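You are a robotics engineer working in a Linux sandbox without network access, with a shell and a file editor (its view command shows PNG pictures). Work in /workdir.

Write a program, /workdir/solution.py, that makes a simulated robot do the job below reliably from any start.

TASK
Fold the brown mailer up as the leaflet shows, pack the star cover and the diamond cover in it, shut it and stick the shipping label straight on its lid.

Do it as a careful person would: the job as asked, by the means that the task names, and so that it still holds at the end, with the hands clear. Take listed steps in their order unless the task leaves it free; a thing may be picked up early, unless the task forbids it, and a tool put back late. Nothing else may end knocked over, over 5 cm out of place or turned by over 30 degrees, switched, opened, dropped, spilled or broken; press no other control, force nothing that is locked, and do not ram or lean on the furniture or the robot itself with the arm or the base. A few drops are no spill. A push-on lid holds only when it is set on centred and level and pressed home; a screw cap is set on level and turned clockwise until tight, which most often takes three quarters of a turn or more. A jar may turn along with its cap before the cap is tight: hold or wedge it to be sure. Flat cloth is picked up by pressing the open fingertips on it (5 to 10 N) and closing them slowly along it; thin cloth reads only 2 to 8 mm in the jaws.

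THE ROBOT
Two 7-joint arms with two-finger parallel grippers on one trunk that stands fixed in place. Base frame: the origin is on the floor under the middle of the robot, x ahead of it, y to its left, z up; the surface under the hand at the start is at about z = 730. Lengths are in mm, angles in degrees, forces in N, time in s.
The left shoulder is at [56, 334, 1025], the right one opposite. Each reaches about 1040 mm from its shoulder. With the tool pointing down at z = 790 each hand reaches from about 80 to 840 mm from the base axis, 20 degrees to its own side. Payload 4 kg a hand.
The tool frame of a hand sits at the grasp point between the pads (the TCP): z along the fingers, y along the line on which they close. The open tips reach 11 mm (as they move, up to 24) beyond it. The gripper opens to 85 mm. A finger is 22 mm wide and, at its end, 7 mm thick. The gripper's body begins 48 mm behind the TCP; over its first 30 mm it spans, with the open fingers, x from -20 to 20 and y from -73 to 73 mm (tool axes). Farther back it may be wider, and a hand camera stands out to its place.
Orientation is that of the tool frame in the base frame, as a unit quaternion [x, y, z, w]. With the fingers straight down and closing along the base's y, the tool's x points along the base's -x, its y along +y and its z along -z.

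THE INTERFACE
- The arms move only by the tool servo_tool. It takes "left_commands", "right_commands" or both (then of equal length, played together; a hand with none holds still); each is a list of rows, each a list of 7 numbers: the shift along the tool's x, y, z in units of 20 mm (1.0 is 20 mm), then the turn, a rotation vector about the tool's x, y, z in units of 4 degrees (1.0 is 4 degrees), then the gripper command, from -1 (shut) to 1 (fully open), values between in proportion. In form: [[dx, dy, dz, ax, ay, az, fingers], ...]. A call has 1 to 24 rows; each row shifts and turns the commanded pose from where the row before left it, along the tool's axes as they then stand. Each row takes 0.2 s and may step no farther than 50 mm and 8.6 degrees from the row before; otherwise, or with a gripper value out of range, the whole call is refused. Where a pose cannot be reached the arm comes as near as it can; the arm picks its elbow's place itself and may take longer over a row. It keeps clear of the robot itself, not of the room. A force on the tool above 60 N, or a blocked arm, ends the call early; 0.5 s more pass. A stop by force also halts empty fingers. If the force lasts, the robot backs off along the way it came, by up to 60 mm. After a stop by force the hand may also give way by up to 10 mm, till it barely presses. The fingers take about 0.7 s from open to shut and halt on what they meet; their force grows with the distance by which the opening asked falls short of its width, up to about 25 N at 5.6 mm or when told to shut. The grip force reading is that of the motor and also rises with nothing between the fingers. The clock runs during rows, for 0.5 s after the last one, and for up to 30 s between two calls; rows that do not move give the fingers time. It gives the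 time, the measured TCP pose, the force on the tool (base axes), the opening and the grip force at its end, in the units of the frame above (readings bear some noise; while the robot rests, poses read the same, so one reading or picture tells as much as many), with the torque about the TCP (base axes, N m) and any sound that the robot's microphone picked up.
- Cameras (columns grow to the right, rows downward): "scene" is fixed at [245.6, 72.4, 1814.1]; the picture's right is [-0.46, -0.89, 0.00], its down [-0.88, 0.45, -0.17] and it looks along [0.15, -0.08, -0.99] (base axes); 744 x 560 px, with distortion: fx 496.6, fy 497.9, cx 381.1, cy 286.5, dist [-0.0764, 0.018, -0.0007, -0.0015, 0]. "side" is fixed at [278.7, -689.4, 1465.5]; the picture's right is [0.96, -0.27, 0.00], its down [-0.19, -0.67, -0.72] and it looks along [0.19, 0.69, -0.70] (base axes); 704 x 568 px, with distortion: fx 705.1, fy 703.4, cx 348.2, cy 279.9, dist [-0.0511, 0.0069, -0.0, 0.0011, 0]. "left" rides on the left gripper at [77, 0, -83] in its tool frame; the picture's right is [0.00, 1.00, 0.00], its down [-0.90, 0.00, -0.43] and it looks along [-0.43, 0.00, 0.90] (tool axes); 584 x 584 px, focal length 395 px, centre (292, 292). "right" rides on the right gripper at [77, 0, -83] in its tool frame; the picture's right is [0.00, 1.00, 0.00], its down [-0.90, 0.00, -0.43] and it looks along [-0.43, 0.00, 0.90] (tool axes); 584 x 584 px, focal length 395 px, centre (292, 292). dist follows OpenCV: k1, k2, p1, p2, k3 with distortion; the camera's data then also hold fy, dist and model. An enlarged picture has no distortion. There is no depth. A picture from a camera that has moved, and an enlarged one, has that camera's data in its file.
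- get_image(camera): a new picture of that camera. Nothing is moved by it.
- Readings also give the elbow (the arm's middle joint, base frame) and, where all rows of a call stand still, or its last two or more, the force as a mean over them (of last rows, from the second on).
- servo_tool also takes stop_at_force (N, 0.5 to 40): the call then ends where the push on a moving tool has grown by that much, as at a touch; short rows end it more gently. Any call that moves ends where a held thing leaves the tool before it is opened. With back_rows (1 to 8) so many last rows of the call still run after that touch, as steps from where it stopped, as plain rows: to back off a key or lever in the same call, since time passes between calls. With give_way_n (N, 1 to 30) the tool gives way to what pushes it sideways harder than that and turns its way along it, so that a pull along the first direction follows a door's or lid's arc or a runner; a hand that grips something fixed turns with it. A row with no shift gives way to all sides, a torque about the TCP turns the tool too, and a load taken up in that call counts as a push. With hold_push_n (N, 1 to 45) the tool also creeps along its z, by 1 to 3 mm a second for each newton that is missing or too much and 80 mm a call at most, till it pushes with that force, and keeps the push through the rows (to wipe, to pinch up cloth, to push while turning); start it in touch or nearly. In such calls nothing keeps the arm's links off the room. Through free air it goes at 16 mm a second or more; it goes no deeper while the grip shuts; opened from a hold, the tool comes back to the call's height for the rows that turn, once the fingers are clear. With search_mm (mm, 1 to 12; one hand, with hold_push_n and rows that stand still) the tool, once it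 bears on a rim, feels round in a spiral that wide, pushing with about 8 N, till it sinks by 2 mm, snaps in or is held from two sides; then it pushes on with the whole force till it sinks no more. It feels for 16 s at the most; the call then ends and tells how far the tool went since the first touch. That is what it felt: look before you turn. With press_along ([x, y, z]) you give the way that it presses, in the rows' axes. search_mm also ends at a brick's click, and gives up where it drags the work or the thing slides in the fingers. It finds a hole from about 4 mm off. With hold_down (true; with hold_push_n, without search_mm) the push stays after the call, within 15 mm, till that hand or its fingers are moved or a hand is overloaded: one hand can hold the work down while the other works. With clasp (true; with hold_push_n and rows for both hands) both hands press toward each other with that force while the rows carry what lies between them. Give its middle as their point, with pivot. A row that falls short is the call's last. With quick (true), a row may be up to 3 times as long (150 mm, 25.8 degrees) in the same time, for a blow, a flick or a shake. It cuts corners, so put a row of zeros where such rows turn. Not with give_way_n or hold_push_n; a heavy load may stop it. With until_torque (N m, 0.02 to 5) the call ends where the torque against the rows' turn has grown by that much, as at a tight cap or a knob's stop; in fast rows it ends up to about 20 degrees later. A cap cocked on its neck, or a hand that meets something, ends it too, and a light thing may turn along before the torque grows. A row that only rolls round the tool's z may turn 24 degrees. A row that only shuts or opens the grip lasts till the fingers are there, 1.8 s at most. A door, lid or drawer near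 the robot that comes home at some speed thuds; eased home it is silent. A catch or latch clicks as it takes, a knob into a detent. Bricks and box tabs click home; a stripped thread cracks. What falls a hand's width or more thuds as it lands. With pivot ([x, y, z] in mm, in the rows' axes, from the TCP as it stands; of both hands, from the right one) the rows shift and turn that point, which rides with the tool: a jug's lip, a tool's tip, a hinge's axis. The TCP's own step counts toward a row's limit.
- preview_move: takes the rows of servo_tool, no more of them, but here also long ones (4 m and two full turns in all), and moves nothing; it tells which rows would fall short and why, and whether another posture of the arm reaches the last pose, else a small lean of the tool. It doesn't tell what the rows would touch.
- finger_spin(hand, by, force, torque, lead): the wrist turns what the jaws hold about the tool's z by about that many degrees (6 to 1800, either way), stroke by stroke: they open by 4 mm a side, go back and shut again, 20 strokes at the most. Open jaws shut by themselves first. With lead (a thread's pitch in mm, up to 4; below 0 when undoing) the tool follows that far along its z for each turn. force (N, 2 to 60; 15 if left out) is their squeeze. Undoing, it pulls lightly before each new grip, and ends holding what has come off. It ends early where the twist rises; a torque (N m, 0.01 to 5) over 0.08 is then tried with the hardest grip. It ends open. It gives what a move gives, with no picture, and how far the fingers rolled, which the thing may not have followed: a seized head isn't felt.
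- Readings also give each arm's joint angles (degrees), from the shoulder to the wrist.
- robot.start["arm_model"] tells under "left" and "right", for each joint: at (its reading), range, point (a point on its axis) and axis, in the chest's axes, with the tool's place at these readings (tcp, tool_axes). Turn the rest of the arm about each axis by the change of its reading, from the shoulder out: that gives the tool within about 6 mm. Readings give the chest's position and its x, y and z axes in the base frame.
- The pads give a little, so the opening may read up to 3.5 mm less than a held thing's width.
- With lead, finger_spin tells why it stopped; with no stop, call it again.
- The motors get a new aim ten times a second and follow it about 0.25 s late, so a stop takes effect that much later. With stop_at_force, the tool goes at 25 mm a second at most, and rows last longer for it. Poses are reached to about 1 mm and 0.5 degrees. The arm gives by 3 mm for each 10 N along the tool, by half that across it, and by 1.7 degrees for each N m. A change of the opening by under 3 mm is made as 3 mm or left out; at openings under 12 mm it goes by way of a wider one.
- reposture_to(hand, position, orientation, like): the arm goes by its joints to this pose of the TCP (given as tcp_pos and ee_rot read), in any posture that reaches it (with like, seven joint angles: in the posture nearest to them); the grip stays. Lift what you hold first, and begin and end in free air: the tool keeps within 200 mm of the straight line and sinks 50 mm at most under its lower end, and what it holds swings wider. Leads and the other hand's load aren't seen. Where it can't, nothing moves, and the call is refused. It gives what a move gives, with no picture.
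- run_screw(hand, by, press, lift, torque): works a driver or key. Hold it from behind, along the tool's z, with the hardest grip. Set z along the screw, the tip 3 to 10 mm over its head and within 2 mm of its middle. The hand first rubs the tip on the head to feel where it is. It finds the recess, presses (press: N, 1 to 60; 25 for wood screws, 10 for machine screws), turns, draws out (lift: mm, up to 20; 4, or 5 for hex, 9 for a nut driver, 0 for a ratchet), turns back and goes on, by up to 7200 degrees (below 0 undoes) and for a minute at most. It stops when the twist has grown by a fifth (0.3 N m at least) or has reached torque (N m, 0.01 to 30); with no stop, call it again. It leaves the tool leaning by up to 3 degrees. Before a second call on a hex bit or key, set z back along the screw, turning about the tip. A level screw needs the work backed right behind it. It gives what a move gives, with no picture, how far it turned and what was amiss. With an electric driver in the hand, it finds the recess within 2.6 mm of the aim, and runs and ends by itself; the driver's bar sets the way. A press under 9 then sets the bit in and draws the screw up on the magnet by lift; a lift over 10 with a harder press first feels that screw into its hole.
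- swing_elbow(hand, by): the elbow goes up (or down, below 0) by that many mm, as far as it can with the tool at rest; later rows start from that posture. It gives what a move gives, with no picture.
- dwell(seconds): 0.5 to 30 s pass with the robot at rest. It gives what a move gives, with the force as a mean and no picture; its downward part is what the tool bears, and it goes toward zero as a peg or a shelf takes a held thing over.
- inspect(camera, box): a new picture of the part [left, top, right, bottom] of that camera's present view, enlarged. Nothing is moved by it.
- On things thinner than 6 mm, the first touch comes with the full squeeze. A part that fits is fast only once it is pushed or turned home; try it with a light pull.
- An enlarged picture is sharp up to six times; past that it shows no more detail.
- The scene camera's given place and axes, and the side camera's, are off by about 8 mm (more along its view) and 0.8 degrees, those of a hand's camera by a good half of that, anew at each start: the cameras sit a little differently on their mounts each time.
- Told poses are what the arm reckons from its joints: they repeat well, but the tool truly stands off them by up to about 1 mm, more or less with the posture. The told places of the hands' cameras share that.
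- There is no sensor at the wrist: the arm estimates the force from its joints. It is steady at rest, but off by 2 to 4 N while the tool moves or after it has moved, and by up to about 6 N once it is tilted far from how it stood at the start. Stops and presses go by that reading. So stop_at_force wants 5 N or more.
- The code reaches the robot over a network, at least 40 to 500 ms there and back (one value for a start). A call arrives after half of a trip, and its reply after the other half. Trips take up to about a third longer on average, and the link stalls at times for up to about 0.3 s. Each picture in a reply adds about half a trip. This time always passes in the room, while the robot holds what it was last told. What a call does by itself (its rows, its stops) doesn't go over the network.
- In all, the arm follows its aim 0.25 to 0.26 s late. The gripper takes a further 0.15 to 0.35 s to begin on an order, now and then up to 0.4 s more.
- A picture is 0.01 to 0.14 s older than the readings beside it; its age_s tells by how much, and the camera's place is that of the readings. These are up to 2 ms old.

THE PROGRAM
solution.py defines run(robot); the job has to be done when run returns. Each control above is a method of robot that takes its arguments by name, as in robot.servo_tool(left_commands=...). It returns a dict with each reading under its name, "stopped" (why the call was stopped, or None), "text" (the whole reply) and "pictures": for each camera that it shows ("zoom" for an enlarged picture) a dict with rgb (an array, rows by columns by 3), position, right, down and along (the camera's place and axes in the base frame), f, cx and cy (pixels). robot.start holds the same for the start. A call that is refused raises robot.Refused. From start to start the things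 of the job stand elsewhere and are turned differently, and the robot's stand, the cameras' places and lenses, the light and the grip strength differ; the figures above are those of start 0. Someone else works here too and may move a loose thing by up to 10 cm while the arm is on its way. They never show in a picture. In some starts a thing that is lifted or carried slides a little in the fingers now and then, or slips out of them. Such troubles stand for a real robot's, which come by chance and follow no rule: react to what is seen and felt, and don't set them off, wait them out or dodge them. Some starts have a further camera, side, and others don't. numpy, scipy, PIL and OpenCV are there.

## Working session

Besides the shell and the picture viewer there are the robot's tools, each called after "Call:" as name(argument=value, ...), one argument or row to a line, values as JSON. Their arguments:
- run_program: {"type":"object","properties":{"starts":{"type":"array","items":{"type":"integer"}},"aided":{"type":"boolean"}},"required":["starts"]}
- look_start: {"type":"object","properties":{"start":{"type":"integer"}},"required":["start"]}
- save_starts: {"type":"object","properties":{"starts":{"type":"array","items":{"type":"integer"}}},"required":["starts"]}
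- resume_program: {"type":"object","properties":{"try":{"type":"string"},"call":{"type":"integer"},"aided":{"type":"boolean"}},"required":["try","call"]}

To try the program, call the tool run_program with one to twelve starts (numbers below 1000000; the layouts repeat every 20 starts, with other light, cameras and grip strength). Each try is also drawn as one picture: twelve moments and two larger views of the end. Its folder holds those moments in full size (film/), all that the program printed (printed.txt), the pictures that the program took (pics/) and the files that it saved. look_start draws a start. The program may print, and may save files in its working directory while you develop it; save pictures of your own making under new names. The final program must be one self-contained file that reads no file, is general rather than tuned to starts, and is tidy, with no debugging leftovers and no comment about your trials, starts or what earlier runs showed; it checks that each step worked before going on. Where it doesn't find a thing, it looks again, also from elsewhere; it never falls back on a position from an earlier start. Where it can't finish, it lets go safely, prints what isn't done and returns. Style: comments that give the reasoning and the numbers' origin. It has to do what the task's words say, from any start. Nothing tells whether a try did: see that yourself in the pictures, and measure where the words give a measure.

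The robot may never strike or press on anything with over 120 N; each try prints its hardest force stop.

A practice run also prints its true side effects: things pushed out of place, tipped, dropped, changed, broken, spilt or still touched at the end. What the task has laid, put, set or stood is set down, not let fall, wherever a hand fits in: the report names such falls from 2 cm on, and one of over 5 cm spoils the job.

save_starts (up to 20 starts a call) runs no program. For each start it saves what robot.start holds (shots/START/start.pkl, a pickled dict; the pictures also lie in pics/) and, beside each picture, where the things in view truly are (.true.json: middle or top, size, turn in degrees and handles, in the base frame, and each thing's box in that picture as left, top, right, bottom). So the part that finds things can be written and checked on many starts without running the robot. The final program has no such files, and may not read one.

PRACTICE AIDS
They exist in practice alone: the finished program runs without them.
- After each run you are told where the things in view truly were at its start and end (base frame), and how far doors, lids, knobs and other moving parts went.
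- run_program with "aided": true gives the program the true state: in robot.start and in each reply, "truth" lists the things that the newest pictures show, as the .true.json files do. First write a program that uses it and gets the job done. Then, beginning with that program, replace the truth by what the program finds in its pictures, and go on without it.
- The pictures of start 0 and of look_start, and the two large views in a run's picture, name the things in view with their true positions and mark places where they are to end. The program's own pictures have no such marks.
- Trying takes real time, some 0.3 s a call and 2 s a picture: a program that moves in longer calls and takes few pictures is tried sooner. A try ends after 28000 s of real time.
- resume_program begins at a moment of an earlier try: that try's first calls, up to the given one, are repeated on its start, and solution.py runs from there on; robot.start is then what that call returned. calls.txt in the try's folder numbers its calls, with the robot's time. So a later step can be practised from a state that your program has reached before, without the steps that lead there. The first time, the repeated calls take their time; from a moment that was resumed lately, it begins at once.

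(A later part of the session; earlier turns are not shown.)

```bash
cd /workdir/dev; ls -la
```

```text
total 3296
drwxr-xr-x 2 agent agent    4096 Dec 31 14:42 .
drwxr-xr-x 8 agent agent    4096 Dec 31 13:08 ..
-rw-r--r-- 1 agent agent    7916 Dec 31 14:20 a_base.py
-rw-r--r-- 1 agent agent 3277402 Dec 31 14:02 blank.png
-rw-r--r-- 1 agent agent    9498 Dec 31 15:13 c_steps.py
-rw-r--r-- 1 agent agent    2081 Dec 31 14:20 dbg.py
-rw-r--r-- 1 agent agent    1759 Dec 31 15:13 e1.py
-rwxr-xr-x 1 agent agent     312 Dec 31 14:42 go.sh
-rw-r--r-- 1 agent agent    5602 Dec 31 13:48 lib0.py
-rwxr-xr-x 1 agent agent     230 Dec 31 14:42 log.sh
-rwxr-xr-x 1 agent agent      93 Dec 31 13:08 mk.sh
-rw-r--r-- 1 agent agent   19900 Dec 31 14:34 mock.py
-rw-r--r-- 1 agent agent     529 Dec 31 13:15 mont.py
-rw-r--r-- 1 agent agent     524 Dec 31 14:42 run_dev.py
-rw-r--r-- 1 agent agent     912 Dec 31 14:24 t.py
```

```bash
cd /workdir/dev; cat a_base.py
```

```text
from collections import namedtuple

import cv2
import numpy as np
from scipy.spatial.transform import Rotation

HANDS = ("left", "right")
SIDE = {"left": -1, "right": 1}          # sign of u on each hand's own side
OTHER = {"left": "right", "right": "left"}
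UP = np.array([0.0, 0.0, 1.0])


class Trouble(Exception):
    """A step did not work; the message says what was seen or felt."""


# ---------------------------------------------------------------- geometry

def sin(degrees):
    return np.sin(np.radians(degrees))


def cos(degrees):
    return np.cos(np.radians(degrees))


def wrap(degrees):
    return (degrees + 180.0) % 360.0 - 180.0


def unit(vector):
    vector = np.asarray(vector, float)
    return vector / np.linalg.norm(vector)


def turn(axis, degrees):
    return Rotation.from_rotvec(unit(axis) * np.radians(degrees)).as_matrix()


def turn_vector(matrix):
    return np.degrees(Rotation.from_matrix(matrix).as_rotvec())


def from_turn_vector(vector):
    return Rotation.from_rotvec(np.radians(vector)).as_matrix()


class Place:
    """Level axes on the board: u to the right, v away from the robot, w up."""

    def __init__(self, origin, yaw):
        self.origin = np.array(origin, float)
        self.yaw = wrap(yaw)
        self.axes = turn(UP, yaw)

    def point(self, u, v, w):
        return self.origin + self.axes @ [u, v, w]

    def way(self, u, v, w):
        return self.axes @ unit([u, v, w])

    def local(self, point):
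        return (np.asarray(point) - self.origin) @ self.axes

    def shifted(self, u, v, w=0.0):
        return Place(self.point(u, v, w), self.yaw)

    def tool(self, fingers, camera):
        """Tool axes with the fingers along one direction, the camera toward another."""
        z = self.way(*fingers)
        y = unit(np.cross(z, self.way(*camera)))
        return np.column_stack([np.cross(y, z), y, z])


# ---------------------------------------------------------------- the hands

FAST, SLOW, CREEP = 40.0, 12.0, 4.0      # mm a row: free air, near things, in touch
OPEN, SHUT = 85.0, 0.0
FINGER_HALF_WIDTH, FINGER_THICKNESS = 11.0, 7.0
DOWN = np.diag([-1.0, 1.0, -1.0])        # fingers down, camera toward the robot

Pose = namedtuple("Pose", "tcp axes grip step")


def tip_reach(grip):
    """How far the tips stand beyond the TCP: they swing on 57.5 mm links,
    from 11 mm when open to 24 mm when shut."""
    return np.sqrt(57.5 ** 2 - (grip / 2 - 5.5) ** 2) - 33.0


def tips_at(point, axes, grip, step=FAST, across=(0.0, 0.0)):
    """The pose that puts the spot `across` (tool x, y) of the tips' plane on a point."""
    return Pose(point - axes @ [*across, tip_reach(grip)], axes, grip, step)


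def moved(pose, shift, step=None, grip=None):
    return Pose(pose.tcp + shift, pose.axes, pose.grip if grip is None else grip,
                step or pose.step)


def lean_and_roll(hand, axes):
    """Split tool axes into a lean from the vertical and a roll.

    The wrist's stop lies where the camera points about 37 degrees outward of
    the robot, so the roll is counted from there and no path turns through it.
    """
    normal = np.cross(-UP, axes[:, 2])
    angle = np.degrees(np.arctan2(np.linalg.norm(normal), -axes[2, 2]))
    lean = normal * angle / max(np.linalg.norm(normal), 1e-9)
    level = from_turn_vector(lean).T @ axes @ DOWN
    inward = -SIDE[hand] * np.degrees(np.arctan2(level[1, 0], level[0, 0]))
    return np.array([lean[0], lean[1], (inward + 37.0) % 360.0 - 37.0])


def tool_axes(hand, angles):
    return from_turn_vector([*angles[:2], 0.0]) @ turn(UP, -SIDE[hand] * angles[2]) @ DOWN


class Hands:
    """Plays paths of poses on both arms and keeps track of what they were told."""

    def __init__(self, robot):
        self.robot = robot
        self.reading = robot.start
        self.heard = ""
        self.told = {}
        for hand in HANDS:
            width = self.width(hand)
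            self.told[hand] = Pose(*self.measured(hand), min(width, OPEN) * (width > 12), FAST)

    def call(self, control, **arguments):
        reply = getattr(self.robot, control)(**arguments)
        if "left_tcp_pos" in reply:
            self.reading = reply
        self.heard += reply["text"]
        return reply

    def measured(self, hand):
        return (np.array(self.reading[hand + "_tcp_pos"], float),
                Rotation.from_quat(self.reading[hand + "_ee_rot"]).as_matrix())

    def width(self, hand):
        return self.reading[hand + "_gripper_width"]

    def force(self, hand):
        return np.array(self.reading[hand + "_contact_force"], float)

    def _restart(self, hand, grip=None):
        told = self.told[hand]
        self.told[hand] = Pose(*self.measured(hand), told.grip if grip is None else grip, told.step)

    def _divide(self, paths):
        """Cut the paths into rows; both hands reach their n-th poses together."""
        rows, last = [], {hand: self.told[hand] for hand in paths}
        for leg in range(max(map(len, paths.values()))):
            goal = {hand: path[min(leg, len(path) - 1)] for hand, path in paths.items()}
            begin = {hand: lean_and_roll(hand, last[hand].axes) for hand in paths}
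            swing = {hand: lean_and_roll(hand, goal[hand].axes) - begin[hand] for hand in paths}
            count = int(np.ceil(max(
                max(np.linalg.norm(goal[hand].tcp - last[hand].tcp) / goal[hand].step,
                    np.linalg.norm(swing[hand]) / 7.0, 1.0) for hand in paths) - 1e-6))
            for part in np.arange(1, count + 1) / count:
                rows.append((leg, {hand: goal[hand]._replace(
                    tcp=last[hand].tcp + part * (goal[hand].tcp - last[hand].tcp),
                    axes=tool_axes(hand, begin[hand] + part * swing[hand])) for hand in paths}))
            last = goal
        return rows

    def move(self, stop_at_force=None, **paths):
        """Play a list of poses for one hand or both. True if a wanted touch ended it."""
        options = {"stop_at_force": stop_at_force} if stop_at_force else {}
        rows = self._divide(paths)
        while rows:
            batch, rows = rows[:24], rows[24:]
            commands = {}
            for hand in paths:
                poses = [self.told[hand]] + [row[hand] for _, row in batch]
                commands[hand + "_commands"] = [
                    [*map(float, (new.tcp - old.tcp) @ old.axes / 20.0),
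                     *map(float, turn_vector(old.axes.T @ new.axes) / 4.0),
                     float(2.0 * new.grip / OPEN - 1.0)] for old, new in zip(poses, poses[1:])]
            reply = self.call("servo_tool", **commands, **options)
            self.told.update(batch[-1][1])
            stopped = reply["stopped"]
            if not stopped and "out of reach" not in reply["text"]:
                continue
            # After a stop the robot counts its rows from where the hands stand.
            numbers = [int(word) for word in (stopped or "").split()[:5] if word.isdigit()]
            leg, row = batch[min(numbers[0], len(batch)) - 1 if numbers else -1]
            for hand in paths:
                self._restart(hand, row[hand].grip)
            if stopped and "left the tool" in stopped:
                # Card that springs off a finger reads like a lost load: go on.
                paths = {hand: path[min(leg, len(path) - 1):] for hand, path in paths.items()}
                rows = self._divide(paths)
            elif stopped and stop_at_force:
                return True
            else:
                raise Trouble(stopped or "a hand could not reach its pose")
        return False

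    def grip(self, hand, opening):
        """Open or shut the fingers where they are and give the width that they reach."""
        self.move(**{hand: [self.told[hand]._replace(grip=opening)] * 2})
        return self.width(hand)

    def wait(self, seconds):
        self.call("dwell", seconds=seconds)
```

```bash
cd /workdir/dev; cat c_steps.py; cat e1.py; cat dbg.py; cat run_dev.py; cat go.sh; cat log.sh
```

```text
# ---------------------------------------------------------------- folding

CARD = 3.0                # thickness of the board that the mailer is cut from
HALF_U, HALF_V = 103.3, 57.4      # the floor, crease to crease
WALL = 63.0
FRONT, BACK = -1, 1


def wall_axes(end, angle):
    """Crease point, way up and inward normal of the front or back wall (box axes)."""
    return (np.array([0.0, end * HALF_V, CARD / 2]), np.array([0.0, end * cos(angle), sin(angle)]),
            np.array([0.0, -end * sin(angle), cos(angle)]))


def leaning(box, hand, lean, camera=(0, -1, 0)):
    """Tool axes with the wrist leaning out to the hand's own side."""
    return box.tool((-SIDE[hand] * sin(lean), 0, -cos(lean)), camera)


def finger_at(point, axes, grip, toward, step=SLOW, face=0.0):
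    """The pose that puts the tip of one finger, the one lying `toward`, on a point.

    face = 0 means the edge of its pad, face = 1 the edge of its back.
    """
    across = np.sign(axes[:, 1] @ toward) * (grip / 2 + face * FINGER_THICKNESS)
    return tips_at(point, axes, grip, step, (0.0, across))


def slide_blank(hands, blank, goal):
    """Press both hands on the flat blank and slide it to another place."""
    hub, radius = np.array([0.0, 25.0, CARD]), 120.0
    swing = wrap(goal.yaw - blank.yaw)
    count = int(abs(swing) // 6) + 1
    paths = {}
    for hand in HANDS:
        track = []
        for part in np.linspace(0, 1, count + 1):
            pair = Place((1 - part) * blank.point(*hub) + part * goal.point(*hub),
                         -90.0 + (part - 0.5) * swing)
            axes = pair.tool((0, 0, -1), (-SIDE[hand] * sin(35), -cos(35), 0))
            track.append(tips_at(pair.point(SIDE[hand] * radius, 0, -3.5), axes, SHUT, SLOW))
        paths[hand] = [moved(track[0], 60 * UP, FAST), moved(track[0], 12 * UP, FAST), track[0],
                       *track, track[-1], moved(track[-1], 12 * UP), moved(track[-1], 60 * UP, FAST)]
    hands.move(**paths)


def wall_pinch(box, hand, angle, grip=SHUT, step=SLOW, out=0.0):
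    """The pose that holds the front wall while it stands at an angle."""
    crease, up, _ = wall_axes(FRONT, angle)
    side = np.array([SIDE[hand], 0.0, 0.0])
    u, lean = (-25, 0) if hand == "right" else (-65, 10)
    wrist = up * cos(lean) + side * sin(lean)
    return tips_at(box.point(*(crease + [u, 0, 0] + 28 * up + out * wrist)),
                   box.tool(-wrist, -side), grip, step)


def raise_front_wall(hands, box):
    """Left hand pins the floor; the right one lifts the overhanging wall and pinches it."""
    pin = tips_at(box.point(-80, 24, CARD), leaning(box, "left", 35, (1, 0, 0)), 50, SLOW,
                  (-FINGER_HALF_WIDTH, 0))
    axes = box.tool((0, sin(15), -cos(15)), (-1, 0, 0))

    def pad(radius, angle, step):
        crease, up, inward = wall_axes(FRONT, angle)
        spot = crease + [-25, 0, 0] + radius * up - inward * CARD / 2
        return finger_at(box.point(*spot), axes, 64, box.way(0, -1, 0), step)

    ready = pad(72, -3.5, SLOW)
    hands.move(left=[moved(pin, 60 * UP, FAST), moved(pin, 15 * UP, FAST), moved(pin, -10 * UP)],
               right=[moved(ready, 70 * UP, FAST), moved(ready, 20 * UP, FAST), ready])
    show('ready')
    hands.move(right=[pad(60.5, -4, CREEP), pad(60, 5, CREEP), pad(59, 15, CREEP), pad(58, 28, 6),
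                      pad(56, 42, 8), pad(52, 58, SLOW), pad(46, 75, SLOW)])
    show('pushed')
    hands.move(right=[wall_pinch(box, "right", 75, 20, 6), wall_pinch(box, "right", 75)])
    hands.move(left=[moved(pin, 15 * UP), moved(pin, box.axes @ [-100, 40, 90], FAST)])
    show('pinched')


def wall_swing(box, hand, begin, end, press=0.0):
    count = int(abs(end - begin) // 7) + 1
    return [moved(wall_pinch(box, hand, angle), -press * UP)
            for angle in np.linspace(begin, end, count + 1)[1:]]


def floor_pin(box, hand, out, step=SLOW):
    """Both open fingertips on the floor, the wrist leaning over the front wall, clear of the lid."""
    axes = box.tool((0, sin(28), -cos(28)), (0, -1, 0))
    pose = tips_at(box.point(SIDE[hand] * 10, -22, CARD), axes, OPEN, step, (FINGER_HALF_WIDTH, 0))
    return moved(pose, out * (UP if out < 0 else box.way(0, -0.3, 1)))


def raise_back_wall(hands, box):
    """The right hand lifts the blank by its front wall; the left one gets under the back wall."""

    def bar(u, v, w, behind=22, above=18, step=SLOW):
        axes = box.tool((cos(above) * cos(behind), -cos(above) * sin(behind), -sin(above)), UP)
        return tips_at(box.point(u, v, w), axes, SHUT, step)

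    hands.move(left=[bar(-185, 125, 120, step=FAST), bar(-185, 125, 27, step=FAST)])
    hands.wait(6)
    high = wall_pinch(box.shifted(0, 0, 80), "right", 68, step=20)
    high = high._replace(axes=turn(box.way(0, 1, 0), 10) @ high.axes)
    hands.move(right=wall_swing(box, "right", 137, 80) + [high])
    show('lifted')
    hands.move(left=[bar(-80, 112, 27, step=25)])
    show('under')
    hands.move(right=[wall_pinch(box, "right", 98), moved(wall_pinch(box, "right", 120), -3 * UP),
                      moved(wall_pinch(box, "right", 128), -3 * UP)],
               left=[bar(-80, 108, 50), bar(-80, 92, 60), bar(-80, 78, 62, 26)])
    show('first push')
    hands.move(right=[wall_pinch(box, "right", 105), wall_pinch(box, "right", 82)],
               left=[bar(-80, 100, 45), bar(-80, 114, 27)])
    show('prop')
    hands.grip("right", 40)
    hands.move(right=[wall_pinch(box, "right", 82, 40, FAST, 70), floor_pin(box, "right", 100, FAST),
                      floor_pin(box, "right", 20, FAST), floor_pin(box, "right", -12)])
    show('pinned')
    hands.move(left=[bar(-80, 95, 45), bar(-80, 68, 52, 30, 20), bar(-78, 44, 53, 35, 28),
                     bar(-75, 28, 46, 35, 36), bar(-75, 20, 40, 35, 40)])
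    show('second push')
    hands.wait(10)
    hands.move(left=[bar(-78, 44, 55, 35, 28), bar(-80, 75, 52, 30, 20), bar(-90, 95, 48),
                     bar(-190, 120, 48, step=FAST)])
    show('back up')


def fold_ear(hands, box, hand, end):
    """Sweep one ear round its crease, well past square."""
    side = np.array([SIDE[hand], 0.0, 0.0])
    axes = leaning(box, hand, 45, UP)
    crease, up, inward = wall_axes(end, 82)
    sweep = []
    for angle in (-35, 0, 30, 60, 90, 118):
        along = side * cos(angle) + inward * sin(angle)
        behind = side * sin(angle) - inward * cos(angle)
        thick = np.abs(box.way(*behind) @ axes[:, :2]) @ [FINGER_HALF_WIDTH, FINGER_THICKNESS]
        u, v, _ = crease + 100 * side + 16 * up + 36 * along + (thick + CARD / 2) * behind
        sweep.append(tips_at(box.point(u, v, 28), axes, SHUT, SLOW))

    def beside(u, v, w):
        return tips_at(box.point(SIDE[hand] * u, end * v, w), axes, SHUT)

    hands.move(**{hand: [beside(172, 105, 95), beside(160, 105, 50), *sweep, *sweep[-1:] * 8,
                         beside(140, 20, 35), beside(172, 20, 95)]})
    show('ear', (hand,))


def take_front_wall(hands, box, hand, angle):
    hands.move(**{hand: [wall_pinch(box, hand, angle, 40, FAST, 90), wall_pinch(box, hand, angle, 40, 25)]})
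    hands.grip(hand, SHUT)


def leave_front_wall(hands, box, hand, angle):
    hands.move(**{hand: [wall_pinch(box, hand, angle)]})
    hands.grip(hand, 40)
    hands.move(**{hand: [wall_pinch(box, hand, angle, 40, FAST, 90)]})


def tipped(box, pose, side, angle):
    """A holding pose, turned about the floor's far edge so that this side rises."""
    edge, swing = box.point(-side * HALF_U, 0, 0), turn(box.way(0, -side, 0), angle)
    return pose._replace(tcp=edge + swing @ (pose.tcp - edge), axes=swing @ pose.axes, step=SLOW)


def roll_pose(box, hand, u, w, lean, step=SLOW):
    """The half-open hand with the tip of its upper finger at u (from the middle) and w."""
    return finger_at(box.point(SIDE[hand] * u, 0, w), leaning(box, hand, lean), 48.0,
                     box.way(-SIDE[hand], 0, 0), step)


def raise_side(hands, box, hand, hold, hold_tipped):
    """The other hand tips the box; this one gets under the side flap and ploughs it upright."""
    holder = OTHER[hand]

    def blade(u, w, step):
        return tips_at(box.point(SIDE[hand] * u, 0, w), leaning(box, hand, 35, UP), SHUT, step)

    hands.move(**{holder: [tipped(box, hold_tipped, SIDE[hand], 19)], hand: [blade(268, 105, FAST)]})
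    hands.move(**{hand: [blade(236, 50, 25), blade(208, 50, SLOW)]})
    show('under')
    hands.move(**{holder: [moved(hold, -3 * UP)], hand: [blade(175, 70, SLOW)]})
    show('ramp')
    turned = tips_at(box.point(SIDE[hand] * 150, 0, 82), leaning(box, hand, 40), SHUT, SLOW)
    hands.move(**{hand: [turned, roll_pose(box, hand, 135, 100, 40)]})
    show('turned')
    for u, w, lean in ((105, 110, 40), (80, 102, 40)):
        hands.move(**{hand: [roll_pose(box, hand, u, w, lean)]})
        show(f'roll {u} {w}')


def straddle(box, hand, grip, w, step=SLOW):
    """Upright hand astride a side wall, its outer pad on the wall's outside."""
    u = min(100.0, 105.5 - grip / 2)
    return tips_at(box.point(SIDE[hand] * u, 0, w), leaning(box, hand, 0), grip, step)


def roll_side(hands, box, hand):
    for u, w, lean in ((64, 82, 28), (59, 62, 10)):
        hands.move(**{hand: [roll_pose(box, hand, u, w, lean)]})
        show(f'roll {u} {w}', (hand,))
    for grip, w in ((48, 50), (34, 42), (22, 36), (22, 18), (SHUT, 18)):
        hands.move(**{hand: [hands.told[hand]._replace(grip=grip), straddle(box, hand, grip, w, 6)]})
        show(f'g{grip} w{w}', (hand,))
def board_place():
    c=true_place('shipping label'); return c.shifted(-335,-24)
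def st1(H):
    B=board_place()
    for i in range(6):
        M=true_place(); d=wrap(B.yaw-M.yaw); u,v,_=B.local(M.origin)
        if abs(d)<2 and abs(u)<12 and abs(v+33)<5: break
        if abs(d)>25:
            g=Place(B.point(6,75,0),M.yaw+np.clip(d,-65,65)).shifted(0,-45)
        else: g=B.shifted(0,-35)
        slide_blank(H,M,g); show('slid',()); print('  goal',g.origin,g.yaw)
    raise_front_wall(H,M)
    W=Place(B.point(-14,np.clip(480-B.origin[0],-60,50),0),B.yaw)
    H.move(right=[wall_pinch(W,'right',75)]+wall_swing(W,'right',75,137,3)); show('137')
def st2(H):
    raise_back_wall(H,true_place())
def st3(H):
    M=true_place()
    H.move(left=[moved(H.told['left'],60*UP,FAST)]); fold_ear(H,M,'left',BACK); fold_ear(H,M,'left',FRONT)
    H.move(right=[floor_pin(M,'right',15),floor_pin(M,'right',110,FAST)])
    H.move(left=[floor_pin(M,'left',110,FAST),floor_pin(M,'left',20,FAST),floor_pin(M,'left',-10)],right=[tips_at(M.point(185,0,120),leaning(M,'right',45,UP),SHUT)])
    show('swapped')
    M=true_place(); fold_ear(H,M,'right',BACK); fold_ear(H,M,'right',FRONT)
def st4(H):
    M=true_place(); H.move(left=[floor_pin(M,'left',15),floor_pin(M,'left',100,FAST)],right=[tips_at(M.point(250,0,130),leaning(M,'right',35,UP),SHUT)]); show('free',())
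    M=true_place(); take_front_wall(H,M,'left',78); show('taken')
    raise_side(H,M,'right',wall_pinch(M,'left',74),wall_pinch(M,'left',84))
    H.move(left=wall_swing(M,'left',74,88,3)); show('front up')
def st5(H):
    M=true_place()
    roll_side(H,M,'right'); H.grip('right',SHUT); show('squeezed'); zoom('side',M.point(90,0,50),110); H.call('get_image',camera='right')
STAGES=[st1,st2,st3,st4,st5]


# ---- development only
np.set_printoptions(precision=1,suppress=True,linewidth=200)
import builtins, traceback, pickle
MOCK=globals().get('MOCK',False)
_log=None if MOCK else open('log.txt','w')
def print(*a):
    if MOCK: builtins.print(*a)
    else: _log.write(' '.join(str(x) for x in a)+'\n'); _log.flush()
TH={}; NC=[0]; _call=Hands.call; HH=[]
def _note(r):
    for t in r.get('truth',[]) or []: TH[t['name'].replace('brown mailer ','')]=t
def _c(s,control,**k):
    r=_call(s,control,**k); NC[0]+=1; _note(r)
    if r.get('stopped') and 'stop_at_force' not in k: print('  stopped:',r['stopped'][:150])
    for l in r['text'].split('\n'):
        if any(w in l for w in('reach','sound','heard','clear','click')): print('  !',NC[0],l[:220])
    return r
Hands.call=_c
_init=Hands.__init__
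def _i(s,robot): _init(s,robot); _note(robot.start); HH[:]=[s]
Hands.__init__=_i
def astr():
    m=TH.get('brown mailer')
    if not m: return ''
    return f"M{[round(x) for x in m['centre']]} {m['yaw']} t{m['tilt']} "+' '.join(''.join(w[0] for w in n.split())+f"={t['now']:.0f}" for n,t in sorted(TH.items()) if 'now' in t and abs(t['now'])>0.9)
def show(tag,hs=HANDS,snap=True):
    s=HH[0]
    print(f"[{NC[0]} {s.reading['time_s']:.0f}s]",tag,*[f"{h[0]}:d{s.measured(h)[0]-s.told[h].tcp} F{s.force(h).round().astype(int)} w{s.width(h):.1f}" for h in hs],astr(),s.robot.report() if MOCK else '')
    if MOCK and snap: s.robot.snap(tag)
def true_place(name='brown mailer'):
    m=TH[name]; return Place([*m['centre'][:2],738.7],m['yaw'])
CAMS={}
def zoom(cam,p,half):
    if MOCK: return
    s=HH[0]
    if cam not in CAMS: CAMS[cam]=s.robot.start['pictures'][cam] if cam in s.robot.start.get('pictures',{}) else s.call('get_image',camera=cam)['pictures'][cam]
    c=CAMS[cam]; d=np.array(p)-c['position']; z=d@c['along']; u=c['cx']+c['f']*(d@c['right'])/z; v=c['cy']+c['f']*(d@c['down'])/z; k=c['f']*half/z
    H,W=c['rgb'].shape[:2]
    return s.call('inspect',camera=cam,box=[int(max(0,u-k*1.3)),int(max(0,v-k)),int(min(W,u+k*1.3)),int(min(H,v+k))])
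R1=('right',); L1=('left',)

def run(robot):
    H=Hands(robot); NC[0]=CALL0
    for h,t in (TOLD or {}).items(): H.told[h]=Pose(np.array(t[0]),np.array(t[1]),t[2],t[3])
    try:
        for i in range(FIRST,min(LAST,len(STAGES))):
            STAGES[i](H); print(f'--- stage {i+1} ends at call {NC[0]}')
            open(f'stage{i+1}.txt','w').write(f'CALL0={NC[0]}\nTOLD='+repr({h:(t.tcp.tolist(),t.axes.tolist(),float(t.grip),float(t.step)) for h,t in H.told.items()})+'\n')
    except Exception: print(traceback.format_exc()[-600:]); show('error')
#!/bin/bash
# go.sh first last [run number to resume]
cd /workdir/dev
( cat a_base.py c_steps.py dbg.py e1.py run_dev.py; echo "FIRST,LAST=$1,$2"; echo "CALL0=0; TOLD=None"; [ -n "$3" ] && cat ../runs/$3_*/stage$1.txt ) > ../solution.py
python3 -m py_compile ../solution.py; grep ^CALL0 ../solution.py | tail -1
#!/bin/bash
cd /workdir; for d in $(ls -d runs/*|tail -${1:-1}); do echo $d; cat $d/log.txt; done; date +%T
d=$(ls -d runs/*|tail -1); f=$(ls $d/pics/*.png | grep -v /000_); [ -n "$f" ] && python3 dev/mont.py ${2:-3} ${3:-400} $f
```

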